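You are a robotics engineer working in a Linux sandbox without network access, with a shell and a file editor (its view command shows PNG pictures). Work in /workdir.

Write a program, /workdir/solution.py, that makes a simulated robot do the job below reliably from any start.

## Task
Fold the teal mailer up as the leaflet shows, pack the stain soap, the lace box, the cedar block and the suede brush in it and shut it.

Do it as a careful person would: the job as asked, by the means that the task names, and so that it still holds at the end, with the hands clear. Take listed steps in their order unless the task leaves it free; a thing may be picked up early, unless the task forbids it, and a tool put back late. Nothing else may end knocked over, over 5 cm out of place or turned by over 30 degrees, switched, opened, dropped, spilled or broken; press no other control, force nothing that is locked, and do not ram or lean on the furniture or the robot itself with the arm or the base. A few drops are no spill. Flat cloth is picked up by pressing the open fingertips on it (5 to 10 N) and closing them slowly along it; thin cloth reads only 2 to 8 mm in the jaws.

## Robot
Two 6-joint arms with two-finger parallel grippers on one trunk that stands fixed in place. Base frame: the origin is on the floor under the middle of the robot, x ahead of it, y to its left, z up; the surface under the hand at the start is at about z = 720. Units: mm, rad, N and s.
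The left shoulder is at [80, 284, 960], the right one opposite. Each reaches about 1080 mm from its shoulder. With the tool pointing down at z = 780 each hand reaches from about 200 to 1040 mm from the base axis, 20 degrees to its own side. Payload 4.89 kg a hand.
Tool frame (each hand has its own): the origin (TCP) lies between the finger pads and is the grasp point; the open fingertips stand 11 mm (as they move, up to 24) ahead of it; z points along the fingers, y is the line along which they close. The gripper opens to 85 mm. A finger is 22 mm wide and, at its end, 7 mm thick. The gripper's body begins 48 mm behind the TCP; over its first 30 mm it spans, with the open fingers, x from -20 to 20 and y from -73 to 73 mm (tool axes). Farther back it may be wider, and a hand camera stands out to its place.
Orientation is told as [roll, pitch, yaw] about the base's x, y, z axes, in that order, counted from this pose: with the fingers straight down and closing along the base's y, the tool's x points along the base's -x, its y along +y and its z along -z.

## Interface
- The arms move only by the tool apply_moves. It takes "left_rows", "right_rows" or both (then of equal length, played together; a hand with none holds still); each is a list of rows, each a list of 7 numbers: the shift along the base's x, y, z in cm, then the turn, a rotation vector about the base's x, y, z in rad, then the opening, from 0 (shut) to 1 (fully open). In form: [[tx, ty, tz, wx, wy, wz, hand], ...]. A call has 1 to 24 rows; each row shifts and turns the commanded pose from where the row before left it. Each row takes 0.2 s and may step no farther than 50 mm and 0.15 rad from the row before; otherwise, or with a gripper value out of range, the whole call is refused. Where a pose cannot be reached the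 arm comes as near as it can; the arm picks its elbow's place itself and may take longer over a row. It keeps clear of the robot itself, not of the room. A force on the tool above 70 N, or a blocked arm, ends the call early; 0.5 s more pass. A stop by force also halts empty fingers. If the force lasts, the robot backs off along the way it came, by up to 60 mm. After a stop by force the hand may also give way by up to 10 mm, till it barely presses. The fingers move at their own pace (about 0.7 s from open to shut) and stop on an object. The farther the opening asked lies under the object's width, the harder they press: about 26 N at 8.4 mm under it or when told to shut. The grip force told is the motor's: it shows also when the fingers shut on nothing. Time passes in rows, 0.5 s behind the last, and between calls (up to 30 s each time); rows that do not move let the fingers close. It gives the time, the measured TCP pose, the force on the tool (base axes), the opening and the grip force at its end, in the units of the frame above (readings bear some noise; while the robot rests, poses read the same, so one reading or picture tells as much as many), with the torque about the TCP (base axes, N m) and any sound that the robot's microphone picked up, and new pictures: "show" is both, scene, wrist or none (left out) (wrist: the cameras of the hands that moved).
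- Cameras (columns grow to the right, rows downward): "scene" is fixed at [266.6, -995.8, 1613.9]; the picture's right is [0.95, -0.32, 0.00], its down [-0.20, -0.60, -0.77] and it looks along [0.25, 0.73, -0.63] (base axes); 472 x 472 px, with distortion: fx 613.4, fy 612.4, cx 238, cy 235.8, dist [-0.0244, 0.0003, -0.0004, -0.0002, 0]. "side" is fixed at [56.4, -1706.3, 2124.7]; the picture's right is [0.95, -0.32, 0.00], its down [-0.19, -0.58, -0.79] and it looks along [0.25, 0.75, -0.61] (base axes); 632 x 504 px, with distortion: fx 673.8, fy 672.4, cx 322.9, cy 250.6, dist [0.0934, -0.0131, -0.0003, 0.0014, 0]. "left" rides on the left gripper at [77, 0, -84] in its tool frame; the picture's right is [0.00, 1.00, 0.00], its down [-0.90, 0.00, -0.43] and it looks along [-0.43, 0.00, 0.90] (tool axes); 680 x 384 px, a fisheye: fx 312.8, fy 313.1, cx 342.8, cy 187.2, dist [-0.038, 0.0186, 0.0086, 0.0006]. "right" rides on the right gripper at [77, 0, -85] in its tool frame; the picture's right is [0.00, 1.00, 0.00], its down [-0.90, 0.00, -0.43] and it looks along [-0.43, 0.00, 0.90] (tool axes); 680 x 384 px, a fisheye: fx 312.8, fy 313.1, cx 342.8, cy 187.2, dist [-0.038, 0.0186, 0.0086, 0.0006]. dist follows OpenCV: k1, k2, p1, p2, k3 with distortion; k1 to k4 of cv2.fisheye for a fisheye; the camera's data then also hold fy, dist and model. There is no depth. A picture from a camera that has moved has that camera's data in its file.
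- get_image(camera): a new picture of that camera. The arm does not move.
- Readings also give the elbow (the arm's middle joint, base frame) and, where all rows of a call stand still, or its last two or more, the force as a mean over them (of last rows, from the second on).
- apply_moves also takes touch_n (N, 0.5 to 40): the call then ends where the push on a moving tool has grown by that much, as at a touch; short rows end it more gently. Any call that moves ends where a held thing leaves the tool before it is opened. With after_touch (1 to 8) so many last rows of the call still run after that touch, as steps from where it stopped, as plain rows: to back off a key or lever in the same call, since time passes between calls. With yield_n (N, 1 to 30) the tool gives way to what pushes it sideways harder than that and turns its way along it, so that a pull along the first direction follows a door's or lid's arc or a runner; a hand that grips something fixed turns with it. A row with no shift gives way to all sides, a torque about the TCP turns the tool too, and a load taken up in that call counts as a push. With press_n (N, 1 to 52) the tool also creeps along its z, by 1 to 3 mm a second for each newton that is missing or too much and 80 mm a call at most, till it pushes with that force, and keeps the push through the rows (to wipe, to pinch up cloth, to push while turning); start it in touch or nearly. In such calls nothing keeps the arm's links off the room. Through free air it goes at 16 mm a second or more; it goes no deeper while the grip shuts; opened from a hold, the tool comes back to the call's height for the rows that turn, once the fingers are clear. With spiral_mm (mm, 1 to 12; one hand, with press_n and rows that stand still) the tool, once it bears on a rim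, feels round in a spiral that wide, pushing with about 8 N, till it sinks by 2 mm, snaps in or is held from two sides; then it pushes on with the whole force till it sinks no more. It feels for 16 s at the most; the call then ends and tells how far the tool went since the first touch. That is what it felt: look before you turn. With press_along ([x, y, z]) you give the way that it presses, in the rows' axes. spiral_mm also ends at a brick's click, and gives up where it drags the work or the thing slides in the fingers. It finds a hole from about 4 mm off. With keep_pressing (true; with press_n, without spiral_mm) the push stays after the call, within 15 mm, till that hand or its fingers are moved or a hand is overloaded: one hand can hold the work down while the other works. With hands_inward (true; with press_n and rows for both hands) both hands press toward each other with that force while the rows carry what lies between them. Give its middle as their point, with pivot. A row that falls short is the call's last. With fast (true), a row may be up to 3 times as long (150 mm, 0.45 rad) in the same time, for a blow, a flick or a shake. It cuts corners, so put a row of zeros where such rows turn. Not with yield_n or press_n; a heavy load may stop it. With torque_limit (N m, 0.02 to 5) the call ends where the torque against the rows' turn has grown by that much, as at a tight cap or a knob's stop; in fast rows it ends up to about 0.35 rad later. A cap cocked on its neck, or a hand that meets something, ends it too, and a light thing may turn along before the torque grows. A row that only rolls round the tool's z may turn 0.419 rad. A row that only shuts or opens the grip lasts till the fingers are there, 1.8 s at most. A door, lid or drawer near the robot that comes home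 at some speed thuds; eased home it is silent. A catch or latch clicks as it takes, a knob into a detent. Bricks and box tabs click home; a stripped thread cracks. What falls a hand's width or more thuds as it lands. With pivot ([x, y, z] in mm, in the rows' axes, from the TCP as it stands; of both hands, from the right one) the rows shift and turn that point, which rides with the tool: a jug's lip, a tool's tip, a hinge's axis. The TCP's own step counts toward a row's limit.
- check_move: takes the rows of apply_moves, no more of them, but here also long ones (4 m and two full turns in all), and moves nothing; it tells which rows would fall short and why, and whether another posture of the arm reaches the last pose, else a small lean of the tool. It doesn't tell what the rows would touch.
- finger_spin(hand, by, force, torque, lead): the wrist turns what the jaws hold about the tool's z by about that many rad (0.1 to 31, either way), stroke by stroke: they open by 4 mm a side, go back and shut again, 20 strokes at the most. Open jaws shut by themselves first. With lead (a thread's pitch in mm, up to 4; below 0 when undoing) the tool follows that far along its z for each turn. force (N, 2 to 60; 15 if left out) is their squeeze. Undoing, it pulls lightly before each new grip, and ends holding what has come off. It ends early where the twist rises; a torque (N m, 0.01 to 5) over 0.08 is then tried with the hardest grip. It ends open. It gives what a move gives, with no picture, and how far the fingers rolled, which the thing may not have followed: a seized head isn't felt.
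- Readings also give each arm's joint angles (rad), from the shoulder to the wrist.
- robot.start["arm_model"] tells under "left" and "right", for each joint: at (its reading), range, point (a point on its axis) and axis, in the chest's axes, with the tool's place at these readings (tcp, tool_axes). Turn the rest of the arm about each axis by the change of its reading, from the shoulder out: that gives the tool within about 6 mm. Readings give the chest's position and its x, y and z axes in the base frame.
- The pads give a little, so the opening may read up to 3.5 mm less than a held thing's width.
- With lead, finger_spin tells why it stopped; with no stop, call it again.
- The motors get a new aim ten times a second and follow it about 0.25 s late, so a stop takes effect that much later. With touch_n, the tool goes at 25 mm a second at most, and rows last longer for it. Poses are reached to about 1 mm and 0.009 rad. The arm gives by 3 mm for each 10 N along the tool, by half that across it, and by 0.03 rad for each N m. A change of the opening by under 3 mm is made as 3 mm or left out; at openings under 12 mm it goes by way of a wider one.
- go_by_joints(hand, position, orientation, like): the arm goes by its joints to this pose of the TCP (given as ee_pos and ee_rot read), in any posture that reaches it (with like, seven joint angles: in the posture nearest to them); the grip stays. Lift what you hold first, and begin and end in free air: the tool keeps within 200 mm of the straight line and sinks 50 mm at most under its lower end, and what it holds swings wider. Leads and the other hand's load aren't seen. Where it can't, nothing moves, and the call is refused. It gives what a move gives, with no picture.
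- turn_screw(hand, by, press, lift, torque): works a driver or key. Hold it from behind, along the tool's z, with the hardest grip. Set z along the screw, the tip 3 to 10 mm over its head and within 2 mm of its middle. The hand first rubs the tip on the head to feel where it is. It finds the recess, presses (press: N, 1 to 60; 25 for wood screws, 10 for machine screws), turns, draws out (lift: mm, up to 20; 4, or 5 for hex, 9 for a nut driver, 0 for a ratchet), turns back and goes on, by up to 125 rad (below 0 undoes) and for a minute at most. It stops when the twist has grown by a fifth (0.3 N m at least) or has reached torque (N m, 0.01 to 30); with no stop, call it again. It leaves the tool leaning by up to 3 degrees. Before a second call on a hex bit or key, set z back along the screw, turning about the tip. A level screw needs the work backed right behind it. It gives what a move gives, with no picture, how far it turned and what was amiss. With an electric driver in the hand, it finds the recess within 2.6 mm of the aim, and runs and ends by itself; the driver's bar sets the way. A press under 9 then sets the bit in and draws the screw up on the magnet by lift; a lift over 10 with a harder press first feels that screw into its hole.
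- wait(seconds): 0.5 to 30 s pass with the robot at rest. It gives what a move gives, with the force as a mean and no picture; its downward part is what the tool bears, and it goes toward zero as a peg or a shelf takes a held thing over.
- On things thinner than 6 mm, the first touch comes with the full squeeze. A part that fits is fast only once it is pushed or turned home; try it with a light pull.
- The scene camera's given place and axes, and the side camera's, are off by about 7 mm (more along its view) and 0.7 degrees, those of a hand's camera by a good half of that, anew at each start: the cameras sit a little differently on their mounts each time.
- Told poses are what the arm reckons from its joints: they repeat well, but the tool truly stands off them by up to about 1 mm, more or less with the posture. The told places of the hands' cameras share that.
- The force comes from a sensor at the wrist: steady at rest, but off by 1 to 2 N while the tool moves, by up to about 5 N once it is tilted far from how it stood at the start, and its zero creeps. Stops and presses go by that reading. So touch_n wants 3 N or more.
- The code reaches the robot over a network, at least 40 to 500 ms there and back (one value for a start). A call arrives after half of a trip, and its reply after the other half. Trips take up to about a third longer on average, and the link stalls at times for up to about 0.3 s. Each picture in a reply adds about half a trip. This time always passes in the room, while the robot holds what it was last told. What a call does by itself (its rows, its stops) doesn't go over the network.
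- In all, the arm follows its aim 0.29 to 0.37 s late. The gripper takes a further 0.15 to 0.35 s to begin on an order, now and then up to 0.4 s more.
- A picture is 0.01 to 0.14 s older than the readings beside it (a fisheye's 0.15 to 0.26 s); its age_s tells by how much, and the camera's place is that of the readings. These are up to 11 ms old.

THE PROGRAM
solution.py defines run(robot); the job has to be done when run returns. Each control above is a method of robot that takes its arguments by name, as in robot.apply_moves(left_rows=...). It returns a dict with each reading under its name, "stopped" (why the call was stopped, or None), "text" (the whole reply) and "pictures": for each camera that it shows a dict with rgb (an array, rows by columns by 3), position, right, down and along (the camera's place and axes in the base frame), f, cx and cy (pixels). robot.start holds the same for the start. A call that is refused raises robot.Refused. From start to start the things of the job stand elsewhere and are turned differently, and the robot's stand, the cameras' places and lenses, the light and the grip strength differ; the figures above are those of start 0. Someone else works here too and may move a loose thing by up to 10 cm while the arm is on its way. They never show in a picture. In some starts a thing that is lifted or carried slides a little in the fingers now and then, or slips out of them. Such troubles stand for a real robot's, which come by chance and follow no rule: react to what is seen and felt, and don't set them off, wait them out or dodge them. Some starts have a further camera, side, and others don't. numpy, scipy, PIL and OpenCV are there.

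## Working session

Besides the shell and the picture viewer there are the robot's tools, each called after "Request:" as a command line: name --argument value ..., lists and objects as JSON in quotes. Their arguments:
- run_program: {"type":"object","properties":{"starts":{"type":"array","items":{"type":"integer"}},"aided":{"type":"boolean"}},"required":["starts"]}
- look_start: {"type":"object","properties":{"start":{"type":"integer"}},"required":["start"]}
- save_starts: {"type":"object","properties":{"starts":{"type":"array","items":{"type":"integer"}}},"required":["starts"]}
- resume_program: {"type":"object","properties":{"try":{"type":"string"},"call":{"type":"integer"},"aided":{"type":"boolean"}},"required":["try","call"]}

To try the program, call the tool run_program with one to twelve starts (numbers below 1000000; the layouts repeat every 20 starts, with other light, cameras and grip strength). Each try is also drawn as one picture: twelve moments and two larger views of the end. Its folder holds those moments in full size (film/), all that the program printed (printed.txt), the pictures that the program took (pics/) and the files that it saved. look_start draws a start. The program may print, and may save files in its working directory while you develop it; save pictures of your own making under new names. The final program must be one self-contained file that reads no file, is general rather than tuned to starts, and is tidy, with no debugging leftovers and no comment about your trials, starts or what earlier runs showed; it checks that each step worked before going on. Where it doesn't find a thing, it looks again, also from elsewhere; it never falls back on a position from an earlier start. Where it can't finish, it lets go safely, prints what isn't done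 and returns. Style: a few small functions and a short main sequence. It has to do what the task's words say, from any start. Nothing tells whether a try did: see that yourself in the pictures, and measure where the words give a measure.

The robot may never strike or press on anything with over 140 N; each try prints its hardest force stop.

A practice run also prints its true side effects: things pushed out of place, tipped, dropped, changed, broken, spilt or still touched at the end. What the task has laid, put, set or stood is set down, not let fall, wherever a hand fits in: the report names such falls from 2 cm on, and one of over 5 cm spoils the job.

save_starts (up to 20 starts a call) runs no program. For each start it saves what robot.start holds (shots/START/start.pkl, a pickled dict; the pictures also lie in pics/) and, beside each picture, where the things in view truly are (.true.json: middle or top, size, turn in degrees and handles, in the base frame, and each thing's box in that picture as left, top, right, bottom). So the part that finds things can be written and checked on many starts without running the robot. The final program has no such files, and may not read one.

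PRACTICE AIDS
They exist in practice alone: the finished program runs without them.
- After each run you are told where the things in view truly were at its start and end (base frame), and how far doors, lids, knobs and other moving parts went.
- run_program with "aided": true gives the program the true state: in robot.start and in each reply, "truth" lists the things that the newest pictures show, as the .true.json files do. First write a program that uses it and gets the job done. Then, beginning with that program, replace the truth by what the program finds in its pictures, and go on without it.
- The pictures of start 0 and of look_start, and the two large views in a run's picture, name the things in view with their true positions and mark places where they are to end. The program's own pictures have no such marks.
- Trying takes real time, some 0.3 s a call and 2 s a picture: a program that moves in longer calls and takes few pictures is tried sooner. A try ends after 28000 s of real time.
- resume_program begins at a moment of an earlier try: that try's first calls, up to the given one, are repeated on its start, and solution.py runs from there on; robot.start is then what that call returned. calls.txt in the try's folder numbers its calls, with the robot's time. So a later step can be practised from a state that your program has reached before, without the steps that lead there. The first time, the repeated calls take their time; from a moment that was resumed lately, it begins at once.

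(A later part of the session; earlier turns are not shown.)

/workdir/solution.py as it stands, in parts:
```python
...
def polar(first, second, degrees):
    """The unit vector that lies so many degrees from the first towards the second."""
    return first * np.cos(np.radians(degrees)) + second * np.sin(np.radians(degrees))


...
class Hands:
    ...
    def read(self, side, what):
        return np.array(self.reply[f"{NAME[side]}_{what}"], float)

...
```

```bash
cd /workdir && cat src/motion.py src/lid.py
```

```text
"""Folds the teal mailer, packs the four goods in it and shuts it.

One hand pins the card while the other folds a panel. After each step a hinged model of the
blank is fitted to the hand cameras' pictures, and a step that did not take is done again.
"""
import re
from collections import namedtuple
from contextlib import suppress
from functools import partial

import cv2
import numpy as np
from scipy.optimize import least_squares
from scipy.spatial.transform import Rotation

LEFT, RIGHT = -1, 1
NAME = {LEFT: "left", RIGHT: "right"}
U, V, Z = np.eye(3)
DOWN = np.diag([-1.0, 1.0, -1.0])
OPEN = 85.0
TABLE, BOARD = 720.0, 729.0
WOOD = np.float32([0.68, 0.55, 0.40])
# The jaws close by `squeeze` under a good's width (the lace box is a light carton), with their
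# tips `clearance` over its base. Its slot in the mailer keeps the longer goods clear of the wings.
Good = namedtuple("Good", "length width squeeze clearance slot")
GOODS = {"stain soap": Good(72, 42, 5, 6, (38, 28)), "lace box": Good(70, 40, 3, 6, (37, -26)),
         "cedar block": Good(70, 40, 5, 6, (-38, -26)), "suede brush": Good(75, 30, 5, 2, (-40, 31))}
WELL_SEEN = 80  # edge points a picture that agree with the model of the mailer
LID_HINGE = np.array([0, 62.5, 59.7])
LEFT_ARM_FOOT = np.array([60, 420, TABLE])
SEEN = {}


class Failed(Exception):
    """A step that cannot be finished."""


# Geometry and motion

def turn(axis, degrees):
    return Rotation.from_rotvec(np.radians(degrees) * np.asarray(axis, float)).as_matrix()


def polar(first, second, degrees):
    """The unit vector that lies so many degrees from the first towards the second."""
    return first * np.cos(np.radians(degrees)) + second * np.sin(np.radians(degrees))


def finger_reach(gap):
    """How far the fingertips stand ahead of the TCP at this opening."""
    return np.sqrt(57.5 ** 2 - (gap / 2 - 5.5) ** 2) - 33


class Frame:
    """A place and heading on the table: for the mailer u runs along it, v to the lid, z up."""

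    def __init__(self, origin, yaw):
        self.origin, self.yaw, self.axes = np.array(origin, float), yaw, turn(Z, yaw)

    def world(self, point):
        return self.origin + np.asarray(point) @ self.axes.T

    def local(self, point):
        return (np.asarray(point) - self.origin) @ self.axes

    def pose(self, tip, gap=0.0, yaw=0.0, lean=0 * U, pad=0 * U):
        """A hand pose with the fingertips' middle, or the tip of the pad on side `pad`, at `tip`.

        At yaw 0 the fingers close along u. The hand's body leans towards `lean` (degrees)."""
        axes = turn(np.cross(Z, lean), 1) @ turn(Z, 90 + yaw) @ DOWN
        offset = axes @ [0, np.sign(axes[:, 1] @ pad) * gap / 2, finger_reach(gap)]
        return self.world(tip - offset), self.axes @ axes, gap


def above(pose, height):
    return pose[0] + height * Z, pose[1], pose[2]


def chain(start, out, *links):
    """The end of a row of panels, each given as (length, fold angle), that lay flat along `out`."""
    angles = np.cumsum([angle for _, angle in links])
    return start + sum(length * polar(out, Z, angle) for (length, _), angle in zip(links, angles))


def between(*keys, count=6):
    """Evenly spread steps from each key to the next."""
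    return np.vstack([keys[0]] + [np.linspace(a, b, count + 1)[1:] for a, b in zip(keys, keys[1:])])


def lid_axes(angle):
    """Along the lid and towards its inside, with the lid tipped so far forward from upright."""
    return polar(Z, -V, angle), polar(Z, -V, angle + 90)


def tilt_at(place):
    """How far the left hand has to lean along a good for its wrist to keep 305 mm from the arm's foot."""
    u, v, _ = -place.local(LEFT_ARM_FOOT)
    return np.sign(u) * np.clip((np.sqrt(max(0, 305 ** 2 - v ** 2)) - abs(u)) / 4, 0, 30)


class Hands:
    """Moves both hands through lists of poses (TCP, axes, opening)."""

    def __init__(self, robot):
        self.robot, self.reply, self.clicks = robot, robot.start, 0
        self.aim = {side: self.pose(side) for side in NAME}

    def read(self, side, what):
        return np.array(self.reply[f"{NAME[side]}_{what}"], float)

    def pose(self, side):
        axes = Rotation.from_euler("xyz", self.read(side, "ee_rot")).as_matrix() @ DOWN
        return self.read(side, "ee_pos"), axes, float(np.clip(self.read(side, "finger_gap"), 0, OPEN))

    def tip_height(self, side):
        position, axes, gap = self.pose(side)
        return position[2] + finger_reach(gap) * axes[2, 2] - TABLE

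    def force(self, side):
        return self.read(side, "contact_force")

    def rows(self, ways, step):
        """Cuts the ways into rows, short ones where a hand sinks to the table, and tells each row's leg."""
        rows, legs = {side: [] for side in ways}, []
        for leg in range(max(map(len, ways.values()), default=0)):
            steps, count = {}, 1
            for side, way in ways.items():
                (p0, r0, g0), (p1, r1, g1) = self.aim[side], way[min(leg, len(way) - 1)]
                swing, sink = Rotation.from_matrix(r1 @ r0.T).as_rotvec(), (p0 - p1)[2] * (p1[2] < TABLE + 110)
                steps[side], self.aim[side] = (p1 - p0, swing, g0, g1), (p1, r1, g1)
                needed = max(np.linalg.norm(p1 - p0) / step, np.linalg.norm(swing) / 0.145, sink / 12)
                count = max(count, 1 + int(needed))
            legs += [leg] * count
            for side, (d, w, g0, g1) in steps.items():
                rows[side] += [[*(d / count / 10).tolist(), *(w / count).tolist(), float(g / OPEN)]
                               for g in np.linspace(g0, g1, count + 1)[1:]]
        return rows, legs

    def move(self, ways, step=45.0, patience=8, **options):
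        """Plays the hands' ways together. True if a touch ended them.

        It goes on after stops that only tell of a thing let go or of a jolt on the other hand."""
        (rows, legs), done = self.rows(ways, step), 0
        while done < len(legs):
            batch = {NAME[side] + "_rows": rows[side][done:done + 24] for side in ways}
            self.reply = self.robot.apply_moves(**batch, **options)
            self.clicks += self.reply["text"].count("click")
            note(self.reply)
            why = self.reply["stopped"]
            short = re.search(r"row (\d+):.*short by ([\d.]+) mm", self.reply["text"])
            if not why and (not short or float(short.group(2)) < 3):
                done += int(short.group(1)) if short else 24
                continue
            self.recover(ways, why)
            if why and "as was asked" in why:
                return True
            harmless = ["left the tool"] + [f"({NAME[side]} hand)" for side in NAME if side not in ways]
            if not (why and patience and any(words in why for words in harmless)):
                raise Failed(why or "a place is out of reach")
            leg = legs[done + int(re.search(r"row (\d+)", why).group(1)) - 1]
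            rest = {side: way[min(leg, len(way) - 1):] for side, way in ways.items()}
            return self.move(rest, step, patience - 1, **options)
        return False

    def askew(self, side):
        return np.abs(self.pose(side)[1] - self.aim[side][1]).max() > 0.025

    def settle(self, *sides):
        """Takes the measured poses as the hands' aims."""
        self.aim.update({side: (*self.pose(side)[:2], self.aim[side][2]) for side in sides})

    def recover(self, moving, stopped):
        """A stop makes both hands aim where they are: the one that held still takes up its push again."""
        wanted = dict(self.aim)
        self.settle(*(NAME if stopped else moving))
        for side in NAME:
            if side not in moving and np.linalg.norm(wanted[side][0] - self.aim[side][0]) > 2.5:
                self.go(side, wanted[side], step=4)

    def go(self, side, *poses, **options):
        return self.move({side: poses}, **options)

    def shifted(self, side, shift, gap=None):
        position, axes, opening = self.aim[side]
        return position + shift, axes, opening if gap is None else gap

    def push(self, side, zero, *loads):
        """Moves a hand on until it pushes with each load (way, newtons). False if it meets nothing."""
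        for _ in range(10):
            missing = [newtons + (self.force(side) - zero) @ way for way, newtons in loads]
            if all(abs(lack) < 1.2 + 0.04 * newtons for lack, (_, newtons) in zip(missing, loads)):
                return True
            shift = sum(way * np.clip(0.3 * lack, -3, 3) for lack, (way, _) in zip(missing, loads))
            self.go(side, self.shifted(side, shift))
        return False

    def wait(self, seconds):
        self.reply = self.robot.wait(seconds=seconds)


class Job(Tray):
    """The steps that ready the lid, fill the tray and shut it."""

    gripping = hindered = missed = False
    tilt = 0

    def lid_angle(self):
        return self.folds["back"] + self.folds["lid"] - 90

    def hold_wall(self, side, *other_way):
        """Presses on a side wall's top, outside the lid's path, while the other hand gets ready."""
        grip = self.box.pose([side * 103, -28, 60], 36, side * 90, side * 20 * U)
        self.hands.move({side: [above(grip, 60), above(grip, 6)], -side: other_way})
        self.pin(side, grip, 35)

    def wing(self, side):
        """Folds a wing of the lid inwards, so far that it springs back to about square."""
        hands, box, out = self.hands, self.box, side * U
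        along, inside = lid_axes(self.lid_angle())
        hinge = LID_HINGE + 87 * out + 30 * along

        def finger(angle, radius=31):
            face = polar(out, inside, angle - 90)
            clear = 7 * abs(face @ U) + 7 * abs(face @ V) + 1
            return box.pose(hinge + radius * polar(out, inside, angle) + clear * face, 0, side * 90,
                            55 * out + 12 * max(0, face @ inside) * inside)

        self.hold_wall(-side, above(finger(40, 100), 40))
        way = [finger(a) for a in np.linspace(-30, 174, 15)]
        hands.go(side, finger(-20, 80), *way)
        dbg(self, 'wing')
        hands.wait(3)
        hands.go(side, *way[-2:6:-2], finger(60, 60), finger(50, 100))

    def tuck_flap(self):
        """Pinches the tuck flap and turns it over while leaning the lid back."""
        hands, box, lid, tuck = self.hands, self.box, self.lid_angle(), self.folds["tuck"]

        def pinch(lid, tuck, gap=0, radius=16):
            along = lid_axes(lid + tuck)[0]
            tip = LID_HINGE + 119.6 * lid_axes(lid)[0] + radius * along
            position, axes, _ = box.pose(tip, gap, -90, -(lid + tuck) * V)
            swing = turn(box.axes @ np.cross(U, along), 25)
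            return box.world(tip) + swing @ (position - box.world(tip)), swing @ axes, gap

        self.hold_wall(RIGHT, above(hands.aim[LEFT], 50), pinch(lid - 3, tuck, OPEN, 90))
        hands.go(LEFT, pinch(lid - 3, tuck, OPEN), pinch(lid - 3, tuck), *[pinch(lid, tuck)] * 2)
        dbg(self, 'tuck pinched')
        hands.go(LEFT, *[pinch(*key) for key in between((lid, tuck), (-20, 75), (-42, 115))], step=15)
        hands.wait(5)
        hands.go(LEFT, *[pinch(*key) for key in between((-42, 115), (-22, 68))], *[pinch(-22, 68, 30)] * 2,
                 pinch(-22, 68, 30, 80), step=15)
        self.folds["lid"] = -18

    def fold_flaps(self):
        for side in RIGHT, LEFT:
            self.fold(self.wing, {(side, "wing"): 94}, side)
        self.fold(self.tuck_flap, {"tuck": 66})

    def over(self, place, height, gap):
        """The left hand's pose over a good."""
        return place.pose(height * Z, min(OPEN, gap), -90, self.tilt * U)

    def grip_on(self, good):
        """The frame and the width of the grip on a good: by its sides, or by its ends if those are blocked."""
        place = self.goods[good]
        if not self.hindered:
            return place, GOODS[good].width
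        return Frame(place.origin, (place.yaw + 225) % 180 - 135), GOODS[good].length

    def hover(self, good):
        """Brings the open left hand over a good, following it if it has moved."""
        for height in 133, 53, 28, 28, 28:
            place, span = self.grip_on(good)
            self.tilt = tilt_at(place)
            self.hands.go(LEFT, self.over(place, height, span + 22))
            seen = find_good(self.pictures(LEFT), good, place.origin, 125)
            told_good(self, good, seen, height)
            if not seen:
                raise Failed(f"the {good} is not where it was")
            self.goods[good] = seen
            if height < 50 and np.linalg.norm(seen.origin - place.origin) < 5 and span == self.grip_on(good)[1]:
                return
        raise Failed(f"the {good} does not lie still")

    def pick(self, good):
        """Feels for the surface beside a good, grips and lifts it. True if that grip will do for packing it."""
        hands, (_, width, squeeze, clearance, _) = self.hands, GOODS[good]
        self.hover(good)
        place, span = self.grip_on(good)
        if not hands.go(LEFT, self.over(place, 8, span + 22), touch_n=6):
            hands.go(LEFT, self.over(place, -30, span + 22), step=2, touch_n=4)
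        surface = hands.aim[LEFT][0][2] - self.over(place, 0, span + 22)[0][2]
        dbg(self, 'surface %.1f tilt %.0f span %d' % (surface + place.origin[2], self.tilt, span))
        if place.origin[2] + surface > BOARD + 6 + abs(self.tilt) / 5:
            self.hindered = not self.hindered
            raise Failed(f"there is no room for the fingers beside the {good}")
        grip = self.over(place, surface + clearance, span)[:2]
        hands.go(LEFT, (*grip, hands.aim[LEFT][2]), *[(*grip, span - squeeze)] * 4)
        self.gripping, self.hindered = True, False
        hands.go(LEFT, hands.shifted(LEFT, 25 * Z))
        dbg(self, 'lifted %.1fN' % hands.read(LEFT, 'gripper_force'))
        self.missed = not self.holds()
        if self.missed:
            raise Failed(f"the {good} stayed behind")
        return span == width and abs(self.tilt) < 6

    def holds(self):
        """Whether the good that was gripped is still in the fingers."""
        self.gripping = self.gripping and self.hands.read(LEFT, "gripper_force") > 2
        return self.gripping

    def set_down(self, good, pose, depth):
        """Lowers the held good from a pose until it bears, and opens."""
        hands = self.hands
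        hands.go(LEFT, pose)
        hands.go(LEFT, above(pose, -depth), step=1, touch_n=3)
        dbg(self, 'down')
        self.gripping = False
        hands.go(LEFT, *[hands.shifted(LEFT, Z, pose[2] + GOODS[good].squeeze + 6)] * 4)

    def park(self, good, height):
        """Lays the held good on the table beside the mailer, carrying it at this height."""
        hands = self.hands
        place = self.goods[good] = Frame(self.box.world([-205, -40, 17]), 0)
        pose = self.over(place, 0, hands.aim[LEFT][2])
        hands.go(LEFT, hands.shifted(LEFT, (TABLE + height - hands.aim[LEFT][0][2]) * Z))
        hands.go(LEFT, above(pose, TABLE + height - pose[0][2]), step=30)
        self.set_down(good, pose, 25)
        self.withdraw()

    def follow(self):
        """Lets the idle right hand's camera tell whether the mailer has been moved."""
        views = self.pictures(RIGHT)
        box, _, fit = locate(views, self.box, self.folds, self.loose)
        dbg(self, 'follow n=%d %s' % (fit, self.box.local(box.origin)[:2]))
        if fit > WELL_SEEN and np.linalg.norm(box.origin - self.box.origin) > 12:
            self.box = box

    def deliver(self, good):
        """Carries the held good over the left wall and sets it down in its place."""
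        hands, (_, width, squeeze, clearance, (u, v)) = self.hands, GOODS[good]
        lean, grip = -20 if v > 0 else 12, width - squeeze

        def upright(*tip, gap=grip):
            return self.box.pose(tip, gap, -90)

        def tilted(z, gap=grip):
            up = polar(Z, V, lean)
            base = np.array([u - slid, v + (v > 0) * (4 - z / 4), 3 + z + width / 2 * abs(up[1])])
            return *self.box.pose(base + clearance * up, width, -90, lean * V)[:2], gap

        def carry(*poses):
            hands.go(LEFT, *poses, step=30)
            if not self.holds():
                raise Failed(f"the {good} slipped out of the fingers")

        self.goods[good] = Frame(self.box.world([-175, -40, 17]), self.box.yaw)
        carry(upright(-175, -40, 42))
        top = Frame(self.box.world([-175, -40, 59 - clearance]), self.box.yaw)
        slid = np.clip(slid_by(*self.pictures(LEFT), good, top), -20, 20)
        dbg(self, 'slid %.1f' % slid)
        self.follow()
        carry(upright(-175, -40, 42), upright(-160, -40, 85), upright(u - slid, -30, 85), tilted(45))
        self.set_down(good, tilted(14), 17)
        self.goods[good] = Frame(self.box.world([u, v, 20]), self.box.yaw)
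        hands.go(LEFT, tilted(45, width + 6), upright(u, -30, 85, gap=width + 6))

    def bearing(self, good):
        """Where a good lies from the middle of the mailer, and how it is turned against it."""
        place = self.goods[good]
        return self.box.local(place.origin)[:2], (place.yaw - self.box.yaw + 90) % 180 - 90

    def inside(self, good):
        return all(abs(self.bearing(good)[0]) < [92, 62])

    def by_wall(self, good):
        return all(abs(self.bearing(good)[0] + [116, 0]) < [70, 150])

    def spot(self, good):
        """The place nearest to its slot where a good, turned as it is, leaves room for the lid's flaps."""
        length, width, *_, slot = GOODS[good]
        extent = abs(turn(Z, self.bearing(good)[1])[:2, :2]) @ [length, width] / 2
        return np.clip(slot, extent - [76, 46], [76, 59] - extent)

    def in_place(self, good):
        return all(abs(self.bearing(good)[0] - self.spot(good)) < [6.5, 9])

    def clear_wall(self):
        """Wipes over the left wall, outwards and inwards, so that a good that lies or leans on it falls flat."""
        hands = self.hands

        def fingers(u, z):
            return self.box.pose([u, -32, z], 20, -90)

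        self.hold_wall(RIGHT, fingers(-200, 170), fingers(-93, 130))
        for (u, z), *stroke in ((-93, 64), (-120, 63), (-165, 48)), ((-155, 64), (-75, 64), (-15, 52)):
            hands.go(LEFT, fingers(u, 105))
            if not hands.go(LEFT, fingers(u, z), step=4, touch_n=4):
                hands.go(LEFT, *[fingers(*key) for key in stroke], step=5, touch_n=20)
            dbg(self, 'wiped')
            hands.go(LEFT, hands.shifted(LEFT, 55 * Z))
        self.look()

    def shove(self, good, goal):
        """Draws a good that lies in or beside the mailer to a place, with the fingertips on its top."""
        hands, (u, v) = self.hands, self.bearing(good)[0]

        def finger(u, v, z):
            return self.box.pose([u, v, z], 0, -90, np.interp(v, (-30, 27), (10, -20)) * V - 6 * U)

        self.hold_wall(RIGHT, finger(min(u, -20), -30, 140), finger(u, -30, 85))
        if (hands.go(LEFT, finger(u, v - 5 * (v > 0), 50), step=5, touch_n=8)
                or hands.go(LEFT, finger(u, v, 10), step=2, touch_n=4)):
            start, (end, *rest) = hands.aim[LEFT], finger(*goal, 0)
            dbg(self, 'on top')
            hands.go(LEFT, start, start, (start[0] + end - finger(u, v, 0)[0], *rest), step=5, press_n=8)
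            dbg(self, 'shoved')
            hands.settle(LEFT)
        hands.go(LEFT, hands.shifted(LEFT, 25 * Z), finger(min(goal[0], -20), -30, 100))
        self.look()

    def pull_clear(self, good):
        """Draws a good on the table away from the mailer, and sideways, which tips over one that stands on edge."""
        (u, v), twist = self.bearing(good)
        self.shove(good, [min(u, -230), v] - 35 * np.sign(twist + 45) * polar(V, -U, twist)[:2])
        self.missed = self.hindered = False

    def seek(self, good):
        """Looks for a good in the mailer and, unless it is known to be there, where it was last and on the table."""
        last, table = np.array([*self.goods[good].origin[:2], TABLE + 20]), np.array([530, 200, TABLE + 20])
        searches = [(self.box.pose([u, -40, 140], OPEN, -90, -10 * V), self.box.world(20 * Z), 100) for u in (-10, 40)]
        if any(abs(self.bearing(good)[0]) > 55):
            searches += [(Frame(spot, -90).pose(height * Z, OPEN), *area) for spot, height, *area in (
                (last - 30 * U, 250, last, 160),
                ([430, 230, TABLE], 380, table, 400), ([540, 330, TABLE], 380, table, 400))]
        self.stand_aside(RIGHT, self.box.origin[1])
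        for pose, *area in searches:
            with suppress(Failed):
                self.hands.go(LEFT, pose)
            seen = find_good(self.pictures(LEFT), good, *area)
            told_good(self, good, seen, 0)
            if seen:
                self.goods[good] = seen
                return

    def fetch(self, good):
        """Picks a good up. One that could only be taken awkwardly is laid down and taken anew."""
        self.stand_aside(RIGHT, self.box.origin[1])
        self.hands.go(LEFT, self.box.pose([-200, -60, 170], OPEN, -90))
        for _ in range(3):
            if self.pick(good):
                return
            self.park(good, 64)
        raise Failed(f"there is no good grip on the {good}")

    def pack(self, good):
        """Puts a good into the mailer, till it is seen to lie in its place."""
        clearing = False
        for _ in range(12):
            if self.in_place(good):
                return
            clearing = self.by_wall(good) and not clearing
            try:
                if clearing:
                    self.clear_wall()
                elif self.inside(good):
                    self.shove(good, self.spot(good))
                elif self.by_wall(good) or self.missed and abs(self.bearing(good)[0][0] + 200) < 100:
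                    self.pull_clear(good)
                else:
                    self.fetch(good)
                    self.deliver(good)
            except Failed as trouble:
                print(f"pack: {trouble}")
                dbg(self, 'FAILED ' + str(trouble)[:70])
                if self.holds():
                    self.park(good, 110)
                self.look()
            self.seek(good)
        if not self.inside(good):
            raise Failed(f"the {good} cannot be packed")

    def shut_lid(self):
        """Guides the lid down with one finger on its top and one on the tuck flap, then presses it home."""
        hands, box, start = self.hands, self.box, self.lid_angle()

        def behind(lid, lean):
            edge = LID_HINGE + 119.6 * lid_axes(lid)[0] - 15 * U
            return box.pose(edge + 2 * V - 24 * lid_axes(max(lid, -lean))[0], OPEN, -90, lean * V, V)

        def corner(lid, tuck, front):
            along, inside = lid_axes(lid)
            down, within = lid_axes(lid + tuck)
            edge = LID_HINGE + 119.6 * along - 15 * U
            rear, fore = edge - 35 * along - 1.5 * inside, edge + front * down - 1.5 * within
            across = rear - fore
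            slope = np.degrees(np.arctan2(across[2], across[1]))
            return box.pose((rear + fore) / 2, np.linalg.norm(across), -90, -slope * V)

        def top(z):
            return box.pose([-15, -35, z], 50, -90, pad=V)

        self.hold_wall(RIGHT, above(hands.aim[LEFT], 50), above(behind(start, 5), 130))
        hands.go(LEFT, above(behind(start - 10, 5), 70), behind(start - 10, 5),
                 *[behind(a, np.interp(a, (-20, 10, 38), (5, 12, 22))) for a in np.linspace(start, 38, 9)],
                 corner(48, 40, 40), step=20)
        dbg(self, 'lid 48')
        keys = (49, 60, 39), (50, 80, 38), (52, 100, 34), *[(a, 118, 28) for a in (55, 60, 65, 70)], (75, 110, 22)
        hands.go(LEFT, *[corner(*key) for key in keys], top(88), top(88), top(66), step=5)
        hands.push(LEFT, hands.force(LEFT), (-Z, 15))
        dbg(self, 'home')
        self.folds["tuck"] = 90
        hands.go(LEFT, top(160))

    def press_home(self):
        """Feels whether the lid lies flush with the walls, and presses on it till it does."""
        # The shut mailer looks the same turned round, but its front is still the side near the robot.
        hands, over = self.hands, Frame(self.box.origin, self.box.yaw % 180 - 180).pose([0, -42, 95], 0, -90)
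        hands.go(LEFT, above(over, 60))
        for newtons in 20, 30, 0:
            hands.go(LEFT, over)
            zero = hands.force(LEFT)
            hands.go(LEFT, above(over, -45), step=3, touch_n=3)
            dbg(self, 'feel %.1f' % hands.tip_height(LEFT))
            if hands.tip_height(LEFT) < 65:
                return self.withdraw()
            hands.push(LEFT, zero, (-Z, newtons))
        raise Failed("something keeps the lid from going home")

    def shut(self):
        """Puts right any good or wing that the packing has disturbed, and shuts the lid."""
        for good in GOODS:
            self.seek(good)
            self.pack(good)
        self.look((LEFT, "wing"), (RIGHT, "wing"))
        for side in NAME:
            if self.folds[side, "wing"] < 85:
                self.fold(self.wing, {(side, "wing"): 94}, side)
        self.fold(self.shut_lid, {"lid": 90})
        self.press_home()


def run(robot):
    job = Job(robot)
    steps = [("find the things", job.survey),
             ("fold the tray", job.fold_tray),
             ("fold the lid's flaps", job.fold_flaps),
             *[(f"pack the {good}", partial(job.pack, good)) for good in GOODS],
             ("shut the lid", job.shut)]
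    for done, (_, step) in enumerate(steps):
        try:
            step()
        except (Failed, robot.Refused) as trouble:
            print(f"Stopped: {trouble}. Not done: {', '.join(name for name, _ in steps[done:])}.")
            with suppress(robot.Refused):
                job.withdraw()
            return
    print("The mailer is folded, packed and shut.")
```

```bash
cd /workdir && cat src/vision.py; cat src/dev.py; cat lg
```

```text
# Seeing

def strip(u0, u1, v0, v1):
    return [(u0, v0), (u1, v0), (u1, v1), (u0, v1)]


def border(corners):
    """Closely spaced points round a flat shape."""
    corners = np.c_[corners, np.zeros(len(corners))]
    return np.vstack([np.linspace(a, b, 1 + int(np.linalg.norm(b - a) / 6), endpoint=False)
                      for a, b in zip(corners, np.roll(corners, -1, 0))])


def blank():
    """The flat mailer's panels: name -> (parent, point on its crease, way out from the crease, outline)."""
    panels = {"floor": (None, 0 * U, V, strip(-98.2, 98.2, -61.5, 61.5)),
              "front": ("floor", -61.5 * V, -V, strip(-95, 95, -119, -61.5)),
              "back": ("floor", 61.5 * V, V, strip(-95, 95, 61.5, 119.7)),
              "lid": ("back", 119.7 * V, V, strip(-87, 87, 119.7, 239.3)),
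              "tuck": ("lid", 239.3 * V, V, [(-82, 239.3), (82, 239.3), (82, 272), (77, 284), (65, 290),
                                             (-65, 290), (-77, 284), (-82, 272)])}
    ear = np.array([(95, 65.1), (148, 65.1), (151, 67), (151, 102), (127, 115), (95, 118)])
    wing = [(87, 122), (97, 125), (107, 132), (116, 142), (124, 153), (130, 164), (134, 172), (134, 214), (87, 231)]
    for side in NAME:
        for name, parent, outline in (
                ("front ear", "front", ear * [1, -1]), ("back ear", "back", ear), ("wing", "lid", wing),
                ("outer", "floor", strip(98.3, 156.7, -61.5, 61.5)),
                ("top", (side, "outer"), strip(156.7, 163.4, -58, 58)),
                ("inner", (side, "top"), [(163.4, -58), (218, -55), (218, 55), (163.4, 58)])):
            panels[side, name] = parent, side * outline[0][0] * U, side * U, np.multiply(outline, [side, 1])
    return {name: (*crease, border(corners)) for name, (*crease, corners) in panels.items()}


PANELS = blank()
TABLE_TOP = border(strip(250, 950, -550, 580)) + TABLE * Z


def outlines(box, folds):
    """Each panel's outline and normal in the room, with the creases folded by these angles."""
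    places = {None: (box.axes, box.world(1.5 * Z))}
    for name, (parent, point, out, _) in PANELS.items():
        axes, origin = places[parent]
        folded = axes @ turn(np.cross(out, Z), folds.get(name, 0))
        places[name] = folded, origin + (axes - folded) @ point
    return [(places[name][1] + panel[3] @ places[name][0].T, places[name][0][:, 2]) for name, panel in PANELS.items()]


def sample(image, pixels):
    flat = pixels.reshape(-1, pixels.shape[-2], 2).astype(np.float32)
    return cv2.remap(image, flat, None, cv2.INTER_LINEAR).reshape(pixels.shape[:-1])


class View:
    """A picture from a hand's camera, whose mounting `error` is a shift (mm) and a turn (degrees)."""

    def __init__(self, picture, error):
        self.camera, self.error = picture, error
        rgb = cv2.GaussianBlur(picture["rgb"].astype(np.float32) / 255, (0, 0), 0.7)
        hue, saturation, value = cv2.split(cv2.cvtColor(rgb, cv2.COLOR_RGB2HSV))
        table = self.silhouette([self.project(TABLE_TOP)]) > 0
        wood = table & (hue > 20) & (hue < 50) & (saturation > 0.2) & (value > 0.2)
        if wood.mean() > 0.05:
            rgb *= WOOD / np.median(rgb[wood], axis=0)
        self.hue, self.saturation, self.value = cv2.split(cv2.cvtColor(rgb, cv2.COLOR_RGB2HSV))
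        self.tint = rgb @ np.float32([-1, 0.5, 0.5])
        self.teal = (self.hue > 160) & (self.hue < 198) & (self.saturation > 0.25) & (self.tint > 0.04)
        self.warm = (self.hue < 70) & (self.saturation > 0.12) & (self.value > 0.2)
        self.evidence = self.teal.astype(np.float32) - self.warm

    def project(self, points):
        camera = self.camera
        axes = np.array([camera["right"], camera["down"], camera["along"]])
        seen = ((points - camera["position"]) @ axes.T - self.error[:3]) @ turn(self.error[3:], 1)
        radius = np.hypot(seen[..., 0], seen[..., 1]) + 1e-9
        angle = np.minimum(np.arctan2(radius, seen[..., 2]), 1.5)
        bent = angle * np.polyval([*camera["dist"][::-1], 1], angle ** 2)
        return seen[..., :2] * (bent / radius)[..., None] * [camera["f"], camera["fy"]] + [camera["cx"], camera["cy"]]

    def faces(self, panels):
        """Where the outlines of the panels' nearer faces lie in the picture."""
        return [self.project(outline + 1.5 * normal * np.sign((self.camera["position"] - outline[0]) @ normal))
                for outline, normal in panels]

    def silhouette(self, faces):
        mask = np.zeros(self.camera["rgb"].shape[:2], np.uint8)
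        for face in faces:
            cv2.fillPoly(mask, [np.round(8 * face).astype(np.int32)], 1, shift=3)
        return mask

    def edges(self, panels, reach):
        """The silhouette's points that have a step from card to table within reach: indices, steps, normals."""
        faces = self.faces(panels)
        points, mask = np.vstack(faces), self.silhouette(faces)
        normals = np.vstack([np.roll(face, 1, 0) - np.roll(face, -1, 0) for face in faces])[:, ::-1] * [1, -1]
        normals /= np.linalg.norm(normals, axis=1, keepdims=True) + 1e-9
        normals *= sample(mask, points - 2 * normals)[:, None] - 1.0 * sample(mask, points + 2 * normals)[:, None]
        steps = np.arange(-reach, reach + 0.1, 0.5)

        def probe(image, beyond):
            return sample(image, points[:, None] + (steps[:, None] + beyond) * normals[:, None])

        fall = np.maximum(probe(self.tint, -0.5) - probe(self.tint, 0.5), 0)
        for beyond in -3, 3, 7:
            fall *= probe(self.evidence, beyond) * np.sign(beyond) < -0.5
        nearest = steps[np.argmax(fall / (1 + (steps / reach) ** 2), axis=1)]
        fall *= abs(steps - nearest[:, None]) <= 2
        found = np.flatnonzero(fall.sum(1) > 0.05)
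        offsets = fall[found] @ steps / fall[found].sum(1)
        return found, points[found] + offsets[:, None] * normals[found], normals[found]

    def plan(self, image, centre, half, pitch):
        """The image as seen from above on the level of `centre`: x runs along its rows."""
        span = np.arange(-half, half, pitch)
        return sample(np.float32(image), self.project(centre + span[:, None] * U + span[:, None, None] * V))


def search(views, box, folds, reach, swing):
    """The place, within reach (mm) and swing (degrees) of the given one, that covers the most card."""
    panels = outlines(Frame(0 * U, 0), folds)
    points = np.vstack([0.85 * outline + 0.15 * outline.mean(0) for outline, _ in panels])[::6]
    while reach > 5:
        span, best = np.linspace(-reach, reach, 19), []
        origins = box.origin + (span[:, None, None] * U + span[:, None] * V).reshape(-1, 1, 3)
        for yaw in box.yaw + np.linspace(-swing, swing, 11 + 2 * int(swing / 12)):
            spots = origins + points @ turn(Z, yaw).T
            scores = sum(sample(view.evidence, view.project(spots)).sum(1) for view in views)
            best.append((scores.max(), yaw, *origins[scores.argmax(), 0]))
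        _, yaw, *origin = max(best)
        box, reach, swing = Frame(origin, yaw), reach / 4, min(swing / 3, 15)
    return box


def agreement(views, box, folds):
    """How well the folded model covers the card, and only the card, in the pictures."""
    panels = outlines(box, folds)
    return sum((view.evidence * view.silhouette(view.faces(panels))).sum() for view in views)


def refine(views, box, folds, free, errors=()):
    """Fits the place, the free creases and any cameras' errors to the card's edges.

    Gives the place, the folds and how many edge points a picture agree with them."""
    def model(x):
        for error, values in zip(errors, x[3 + len(free):].reshape(-1, 6)):
            error[:] = values
        changed = {crease: folds[crease] + change for crease, change in zip(free, x[3:])}
        return Frame(box.origin + [*x[:2], 0], box.yaw + x[2]), {**folds, **changed}

    def misfit(x):
        panels = outlines(*model(x))
        return np.concatenate([((np.vstack(view.faces(panels))[found] - steps) * normals).sum(1)
                               for view, (found, steps, normals) in zip(views, matches)])

    def cost(x):
        off = misfit(x) * 5 / reach
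        return np.r_[np.sign(off) * np.sqrt(np.log1p(off ** 2)), x / spread]

    spread = np.array([30, 30, 10] + [5] * len(free) + [1, 1, 1.5, 0.1, 0.1, 0.1] * len(errors))
    x = np.zeros(len(spread))
    for reach in (14, 7, 3):
        matches = [view.edges(outlines(*model(x)), reach) for view in views]
        x = least_squares(cost, x, x_scale=spread, max_nfev=8).x
    return *model(x), (abs(misfit(x)) < 1.2).sum() / len(views)


def locate(views, box, folds, loose=(), unsure=()):
    """The mailer's place and folds that fit the pictures best, starting from what is believed."""
    def likeliest(place, guess, crease):
        angles = guess[crease] + np.arange(-120, 121, 10)
        return max(angles[abs(angles - 35) < 68],
                   key=lambda a: agreement(views, place, {**guess, crease: a}) - 4 * abs(a - guess[crease]))

    def fitted(place):
        guess = dict(folds)
        for crease in unsure:
            guess[crease] = likeliest(place, guess, crease)
        return refine(views, place, guess, [crease for crease in PANELS if crease in (*loose, *unsure)])

    fits = [fitted(box), fitted(search(views, box, folds, 120, 30))]
    if max(fit[2] for fit in fits) < 1.5 * WELL_SEEN:
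        fits += [fitted(search(views, Frame(box.origin, yaw), folds, 280, 45)) for yaw in (0, 90, 180, 270)]
    return max(fits, key=lambda fit: fit[2])


def cues(view, good):
    """Maps of the pixels that look like the good, each with the size of its patch: near by, in glare, from afar."""
    hue, saturation = (view.hue + 60) % 360 - 60, view.saturation
    if good == "stain soap":
        return [((hue > 43) & (hue < 70) & (saturation > 0.3), 75, 44),
                ((hue > 48) & (hue < 75) & (view.value > 0.6), 75, 44)]
    if good == "lace box":
        return [((hue < 10) & (saturation > 0.1) & (view.value > 0.2), 73, 42)]
    if good == "cedar block":
        return [((hue > 9) & (hue < 25) & (saturation > 0.25), 72, 42)]
    if good == "overturned brush":
        wood = (abs(hue - 34) < 14) & (saturation > 0.15) & (view.value > 0.4)
        pale = 5 * np.log(view.value * (1 - saturation / 2) + 1e-3)
        return [(np.where(wood, pale, np.median(pale[wood])), 73, 28)]
    # The brush is known by bristles darker than all around, and on the mailer's floor by its wood.
    card = (abs(hue - 178) < 28) & (saturation > 0.45)
    other_goods = ((abs(hue + 9) < 21) | (abs(hue - 65) < 18)) & (saturation > 0.55)
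    coloured = cv2.dilate(cv2.erode(np.uint8(card | other_goods), np.ones((3, 3))), np.ones((7, 7)))
    value = cv2.morphologyEx(np.where(coloured, 0.35, view.value), cv2.MORPH_OPEN, np.ones((3, 3)))
    shade = value / (cv2.morphologyEx(value, cv2.MORPH_CLOSE, np.ones((61, 61))) + 1e-3)
    wood = (hue > 25) & (hue < 43) & (saturation > 0.2) & (view.value > 0.16)
    wood = cv2.morphologyEx(np.uint8(wood), cv2.MORPH_CLOSE, np.ones((9, 9)))
    return [(np.clip(2 - shade / black, 0, 1), 62, 22) for black in (0.19, 0.3)] + [(wood, 73, 28)]


def find_good(views, good, centre, half):
    """The frame, within `half` mm of the centre, of an oblong of the good's colour and size, or None."""
    pitch, found = 1 + half // 250, []
    for view, cue, *size in [(view, *cue) for view in views for cue in cues(view, good)]:
        length, width, rim = [2 * int(mm / pitch / 2) + 1 for mm in (*size, 4)]
        plan = view.plan(cue, centre, half + 40, pitch)
        span = pitch * np.arange(len(plan)) - half - 40
        away = np.hypot(span, span[:, None]) / half
        for yaw in range(-135, 45, 3):
            turned = cv2.warpAffine(plan, cv2.getRotationMatrix2D((len(plan) / 2,) * 2, yaw, 1), plan.shape)
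            ends, flanks = cv2.blur(turned, (rim, width)), cv2.blur(turned, (length, rim))
            beside = [np.roll(band, way * ((extent + rim) // 2 + 1), axis) for way in (-1, 1)
                      for band, extent, axis in ((ends, length, 1), (flanks, width, 0))]
            score = (cv2.blur(turned, (length, width)) - np.max(beside, 0) - 0.15 * away ** 2) * (away < 1)
            row, column = np.unravel_index(score.argmax(), score.shape)
            found.append((score.max(), yaw, span[column], span[row]))
    score, yaw, u, v = max(found)
    SEEN[good] = 100 * score
    if score > 0.35:
        return Frame(Frame(centre, yaw).world([u, v, 0]), yaw)
    return find_good(views, "overturned brush", centre, half) if good == "suede brush" else None


def slid_by(view, good, top):
    """How far a held good lies off the middle of the jaws. Both its ends must agree, as shade can hide either."""
    (cue, length, _), along = cues(view, good)[0], np.arange(-65, 65)
    spots = top.world(along[:, None, None] * U + np.arange(-9, 10)[:, None] * V)
    covered = along[sample(np.float32(cue), view.project(spots)).mean(1) > 0.3]
    SEEN['ends'] = covered[[0, -1]] if len(covered) else None
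    return np.median([0, covered[0] + 44, covered[-1] - length / 2 - 1.5]) if len(covered) else 0


def leaflet_foot(views, box):
    """How far ahead the leaflet begins, judged by its teal drawings."""
    foot = np.inf
    for view in views:
        card = cv2.dilate(view.silhouette(view.faces(outlines(box, {}))), np.ones((15, 15)))
        plan = view.plan(view.teal & (card == 0), box.origin + 450 * U, 330, 4)
        columns = np.flatnonzero(cv2.erode(plan, np.ones((3, 3))).max(0) > 0.5)
        foot = min([foot, *(box.origin[0] + 95 + 4 * columns[:1])])
    return foot


import builtins, json as _json
np.set_printoptions(precision=1, suppress=True, linewidth=200)
TRUTH = {}; ARC = []; LOCAL = False; VIEWS = {}; DBG = {}; ONLY = (); LOOKS = []; PICS = []
def log(*a):
    if LOCAL: builtins.print(*a)
    else:
        with open('log.txt', 'a') as f: builtins.print(*a, file=f)
def short(k):
    k = k.replace('teal mailer ', '')
    return ''.join(w[0] for w in k.split()).upper() if k != 'lid' else 'LID'
KEYS = {'FW': 'front', 'BW': 'back', 'LID': 'lid', 'TF': 'tuck'}
for _s, _c in ((-1, 'L'), (1, 'R')):
    KEYS.update({_c + a: (_s, b) for a, b in (('FE', 'front ear'), ('BE', 'back ear'), ('LW', 'wing'), ('OW', 'outer'), ('WT', 'top'), ('IW', 'inner'))})
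FRESH = {}
def _view(self, side):
    r = self.hands.robot.get_image(camera=NAME[side]); T = {t['name']: t for t in r.get('truth') or []}
    FRESH.update(T); TRUTH.update(T); v = View(r['pictures'][NAME[side]], self.errors[side]); v.side = side
    return v
Bench.view = _view
def dbg(job, tag, cams=()):
    h = job.hands; T = {t['name']: t for t in h.reply.get('truth') or []} if LOCAL else {}
    if not LOCAL:
        for c in cams or DBG.get(tag.split()[0], ()):
            T.update({t['name']: t for t in h.robot.get_image(camera=c).get('truth') or []})
    TRUTH.update(T); b = job.box; s = '  %-10s t=%.0f' % (tag, h.reply['time'])
    for side in NAME:
        p, R, g = h.pose(side); s += ' |%s %s F%s g%.0f' % (NAME[side][0], b.local(p + R[:, 2] * finger_reach(g)).round().astype(int), (h.force(side) @ b.axes).round().astype(int), g)
    if 'teal mailer' in T:
        m = T['teal mailer']; s += ' |box %s %.1f' % (b.local(m['centre'])[:2], (m['yaw'] - b.yaw + 180) % 360 - 180)
    s += ' ' + ' '.join('%s=%.0f' % (short(k), t['now']) for k, t in sorted(T.items()) if 'now' in t and abs(t['now']) > 1 and short(k) in ONLY)
    if 'click' in h.reply['text']: s += ' CLICK'
    log(s, *ARC); ARC.clear()
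    if LOCAL:
        h.robot.tag = tag
        for v in VIEWS.get(tag, ()): h.robot.snap(tag, *v)
def keep(job, tag, views, **more):
    if LOCAL: return
    import pickle
    pics = [dict(v.camera, rgb=cv2.imencode('.png', v.camera['rgb'])[1], side=v.side) for v in views]
    n = len(LOOKS); LOOKS.append(tag)
    pickle.dump(dict(tag=tag, pics=pics, errors=job.errors, truth=dict(FRESH), box=(job.box.origin, job.box.yaw), folds=job.folds, t=job.hands.reply['time'], **more), open('look%03d.pkl' % n, 'wb'))
PRIOR = {}
_locate = locate
def locate(views, box, folds, loose=(), unsure=()):
    PRIOR.update(prior=(box.origin, box.yaw, dict(folds), unsure), loose=set(loose)); return _locate(views, box, folds, loose, unsure)
def told(job, tag, views, fit):
    b = job.box; h = job.hands; s = '%s#%d t=%.0f n=%d at %s %.0f' % (tag, len(LOOKS), h.reply['time'], fit, b.origin[:2].round().astype(int), b.yaw)
    if 'teal mailer' in FRESH:
        m = FRESH['teal mailer']; s += ' err %s %.1f' % (b.local(m['centre'])[:2], (m['yaw'] - b.yaw + 180) % 360 - 180)
    if tag == 'look':
        s += ' moved %s' % (b.local(PRIOR['prior'][0])[:2] * -1).round().astype(int)
        true = {KEYS[short(k)]: t['now'] for k, t in FRESH.items() if 'now' in t and short(k) in KEYS}
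        for c, k in KEYS.items():
            if k in PRIOR['prior'][3] or k in true and abs(true[k] - job.folds[k]) > 5: s += ' %s=%.0f/%s' % (c, job.folds[k], '%.0f' % true[k] if k in true else '?')
    if tag == 'survey': s += ' ' + ' '.join('%s%s' % (g[:2], f and g in FRESH and (f.origin - FRESH[g]['centre'])[:2].round().astype(int)) for g, f in job.goods.items())
    if tag == 'gauged': s += ' cams %s %s foot %.0f/%s' % (job.errors[-1], job.errors[1], leaflet_foot(views, b), TRUTH['leaflet']['centre'][0] - 96 if 'leaflet' in TRUTH else '?')
    drift = max(np.linalg.norm(h.pose(k)[0] - h.aim[k][0]) for k in NAME)
    if drift > 2: s += ' DRIFT %.1f' % drift
    log(s); keep(job, tag, views, **PRIOR); FRESH.clear()
LAST = []
_find = find_good
def find_good(views, good, centre, half):
    LAST[:] = views, centre, half; return _find(views, good, centre, half)
def told_good(job, good, seen, height):
    s = '  %s#%d h=%d ' % (good[:5], len(LOOKS), height)
    if seen:
        s += 'sc %.0f at %s %.0f' % (SEEN[good], job.box.local(seen.origin)[:2].round().astype(int), (seen.yaw - job.box.yaw + 90) % 180 - 90)
        if good in FRESH: s += ' err %s %.0f z%.0f' % ((seen.origin - FRESH[good]['centre'])[:2], (seen.yaw - FRESH[good]['yaw'] + 90) % 180 - 90, FRESH[good]['centre'][2])
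    else: s += 'NOT SEEN %s' % FRESH.get(good, {}).get('centre')
    log(s); keep(job, 'good', LAST[0], good=good, centre=LAST[1], half=LAST[2]); FRESH.clear()
def note(r):
    if r['stopped'] and 'as was asked' not in r['stopped']: log('   STOP t=%.0f' % r['time'], r['stopped'][:90])
    for l in r['text'].split('\n'):
        if l and 'joints allow' not in l and 'stops so far' not in l and not re.match(r'(time|left_|right_|chest|stopped|truth|pictures?)', l): log('   NOTE t=%.0f' % r['time'], l[:200])
#!/bin/bash
N=${1:-$(ls /workdir/runs | tail -1 | cut -c1-3)}
for D in /workdir/runs/${N}_start${2:-*}; do echo "== $(basename $D)"; cat $(find $D -name log.txt) | grep -v 'held thing' | grep -E "${G:-.}" | sed 's/\[ */[/g; s/  */ /g; s/\. / /g; s/\.\]/]/g' | cut -c1-${W:-200}; tail -1 $D/printed.txt | cut -c1-200; done
```

```bash
cd /workdir && python3 - <<'E'
p='src/lid.py'; s=open(p).read()
s=s.replace("[min(u, -230), v] - 35 * np.sign(twist + 45) * polar(V, -U, twist)[:2]","[min(u, -230), v] - np.copysign(35, twist + 45) * polar(V, -U, twist)[:2]")
open(p,'w').write(s)
E
cat exp/d1.py; echo ----; cat exp/f1.py; ./mk d1; wc -l solution.py; G='FAILED|pack' ./lg 060 | head -60
```

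```text
import random as _r, os as _os
RNG=_r.Random(_os.urandom(4)); DROP={}; DONE=set()
_follow=Job.follow; _deliver=Job.deliver
def follow(self):
    _follow(self)
    if DROP.get('good') not in DONE:
        DONE.add(DROP['good']); DROP['row']=RNG.choice(ROWS)
def deliver(self, good):
    DROP['good']=good; _deliver(self, good)
Job.follow=follow; Job.deliver=deliver
ROWS=[3,4,4,5,5,5,6,6,7]
class Dropper:
    def __init__(s,r): s.r=r
    def __getattr__(s,k): return getattr(s.r,k)
    def apply_moves(s,**k):
        row=DROP.pop('row',None)
        if row is not None:
            log('DROP',DROP['good'],'row',row)
            k['left_rows']=[r if i<row else r[:6]+[r[6]+0.1] for i,r in enumerate(k['left_rows'])]
        return s.r.apply_moves(**k)
_run=run
def run(robot): _run(Dropper(robot))
----
ONLY=('LIW','LOW','LWT','RIW','ROW','RWT')
DBG={'raised':('right','left')}
1278 solution.py
== 060_start120
 FAILED the stain soap slipped out of the fingers t=560 |l [38 18 62] F[1 1 0] g45 |r [333 -158 260] F[-1 0 -1] g85 
 FAILED the lace box slipped out of the fingers t=629 |l [37 -25 58] F[1 0 0] g46 |r [333 -160 260] F[0 0 -1] g85 
 FAILED the cedar block slipped out of the fingers t=737 |l [-174 -40 41] F[0 0 1] g35 |r [334 -166 260] F[-1 0 -1] g85 
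 FAILED the cedar block slipped out of the fingers t=783 |l [-38 -25 58] F[0 0 0] g43 |r [334 -164 260] F[0 0 0] g85 
 FAILED the suede brush slipped out of the fingers t=826 |l [-40 21 54] F[1 0 0] g33 |r [336 -161 260] F[-1 1 -1] g85 
The mailer is folded, packed and shut.
== 060_start121
 FAILED the stain soap slipped out of the fingers t=576 |l [38 19 61] F[-1 0 0] g46 |r [331 -103 260] F[0 0 0] g85 
 FAILED the lace box slipped out of the fingers t=697 |l [37 -25 57] F[0 1 0] g46 |r [331 -104 260] F[0 0 0] g85 
 FAILED the cedar block slipped out of the fingers t=779 |l [-37 -25 58] F[0 1 0] g44 |r [329 -117 259] F[0 -1 0] g85 
 FAILED the cedar block stayed behind t=869 |l [-143 12 44] F[-1 0 -1] g65 |r [333 -109 259] F[0 -1 0] g85 
 FAILED the cedar block stayed behind t=961 |l [-142 12 44] F[0 0 -1] g65 |r [333 -109 260] F[0 -1 0] g85 
 FAILED there is no room for the fingers beside the cedar block t=1044 |l [-141 11 16] F[-1 0 0] g85 |r [333 -110 260] F[0 -1 0] g85 
 FAILED the suede brush slipped out of the fingers t=1210 |l [-41 23 56] F[0 0 -2] g33 |r [334 -110 260] F[0 -1 0] g85 
The mailer is folded, packed and shut.
== 060_start123
 FAILED the stain soap slipped out of the fingers t=567 |l [37 18 62] F[-1 0 1] g45 |r [335 -88 260] F[0 0 0] g85 
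 FAILED the lace box slipped out of the fingers t=686 |l [35 -26 61] F[0 1 0] g45 |r [334 -89 259] F[0 0 0] g85 
 FAILED stopped in row 14 (left hand): the force on the tool passed its limit t=741 |l [-69 -27 73] F[0 0 0] g1 |r [103 -27 65] F[0 1 0] g36 
 FAILED no hold on the mailer t=808 |l [-69 -20 50] F[0 0 0] g0 |r [103 -28 19] F[0 1 1] g36 
 FAILED the cedar block slipped out of the fingers t=925 |l [-38 -25 58] F[0 0 0] g44 |r [342 -81 259] F[0 1 0] g85 
 FAILED the suede brush slipped out of the fingers t=1022 |l [-39 22 55] F[0 -1 1] g33 |r [346 -72 260] F[0 1 0] g85 
 FAILED the suede brush is not where it was t=1135 |l [-175 -26 45] F[0 1 0] g52 |r [345 -76 258] F[0 1 0] g85 
 FAILED the suede brush is not where it was t=1167 |l [-176 -25 48] F[0 0 1] g52 |r [346 -74 260] F[0 1 0] g85 
 FAILED the suede brush is not where it was t=1198 |l [-178 -26 48] F[0 0 0] g52 |r [346 -75 260] F[0 1 0] g85 
 FAILED the suede brush is not where it was t=1230 |l [-174 -22 48] F[1 0 0] g52 |r [346 -74 260] F[0 1 0] g85 
 FAILED the suede brush is not where it was t=1262 |l [-180 -24 49] F[0 -1 0] g52 |r [346 -74 260] F[0 1 0] g85 
 FAILED the suede brush is not where it was t=1296 |l [-180 -24 50] F[0 0 0] g52 |r [346 -74 260] F[0 0 0] g85 
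 FAILED the suede brush is not where it was t=1329 |l [-176 -23 50] F[1 0 0] g52 |r [346 -74 260] F[0 0 0] g85 
 FAILED the suede brush is not where it was t=1361 |l [-179 -24 50] F[1 0 0] g52 |r [346 -75 260] F[0 1 0] g85 
Stopped: the suede brush cannot be packed. Not done: pack the suede brush, shut the lid.
== 060_start124
 FAILED the stain soap slipped out of the fingers t=584 |l [38 18 61] F[0 0 0] g46 |r [336 -158 260] F[-1 0 0] g85 
 FAILED the lace box slipped out of the fingers t=726 |l [38 -26 58] F[-1 0 0] g46 |r [336 -159 260] F[0 1 -1] g85 
 FAILED the cedar block slipped out of the fingers t=864 |l [-38 -24 59] F[-1 -1 1] g44 |r [331 -177 260] F[0 1 0] g85 
 FAILED there is no room for the fingers beside the cedar block t=957 |l [-130 3 22] F[-1 0 1] g85 |r [339 -169 260] F[-1 1 0] g85 
 FAILED the cedar block stayed behind t=1078 |l [-198 -42 31] F[0 0 0] g35 |r [342 -166 260] F[0 1 -1] g85 
 FAILED the cedar block stayed behind t=1128 |l [-197 -48 31] F[0 0 -1] g35 |r [343 -165 260] F[0 1 0] g85 
 FAILED the cedar block does not lie still t=1168 |l [-197 -43 48] F[0 0 0] g62 |r [343 -166 260] F[0 1 0] g85 
 FAILED the cedar block stayed behind t=1213 |l [-197 -46 30] F[0 0 0] g36 |r [343 -166 260] F[0 1 0] g85 
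 FAILED the cedar block stayed behind t=1255 |l [-197 -48 31] F[-1 -1 0] g35 |r [343 -166 260] F[-1 1 0] g85 
 FAILED the cedar block stayed behind t=1296 |l [-195 -49 31] F[-1 0 0] g35 |r [343 -166 260] F[-1 1 -1] g85 
Stopped: the cedar block cannot be packed. Not done: pack the cedar block, pack the suede brush, shut the lid.
== 060_start126
 FAILED the stain soap slipped out of the fingers t=683 |l [38 17 60] F[1 0 0] g45 |r [330 -168 260] F[-2 1 0] g85 
 FAILED the lace box slipped out of the fingers t=775 |l [37 -25 58] F[0 0 1] g46 |r [330 -168 259] F[-1 1 0] g85 
 FAILED the cedar block slipped out of the fingers t=946 |l [-38 -24 58] F[0 0 1] g43 |r [326 -180 260] F[-1 0 1] g85 
 FAILED the suede brush slipped out of the fingers t=1090 |l [-41 24 56] F[0 0 -1] g33 |r [329 -178 258] F[0 0 -1] g85 
The mailer is folded, packed and shut.
== 060_start129
 FAILED the stain soap slipped out of the fingers t=726 |l [39 18 61] F[-1 0 0] g45 |r [333 -88 260] F[0 -1 0] g85 
 FAILED the lace box stayed behind t=844 |l [-422 -83 39] F[0 0 0] g40 |r [332 -89 259] F[0 0 0] g85 
 FAILED the lace box slipped out of the fingers t=907 |l [37 -25 59] F[1 1 0] g46 |r [332 -90 260] F[1 0 0] g85 
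 FAILED the cedar block slipped out of the fingers t=1091 |l [-38 -25 58] F[0 1 0] g44 |r [331 -100 260] F[1 -1 0] g85 
 FAILED the suede brush slipped out of the fingers t=1225 |l [-40 23 55] F[-2 0 0] g33 |r [332 -98 259] F[0 0 0] g85 
The mailer is folded, packed and shut.
```

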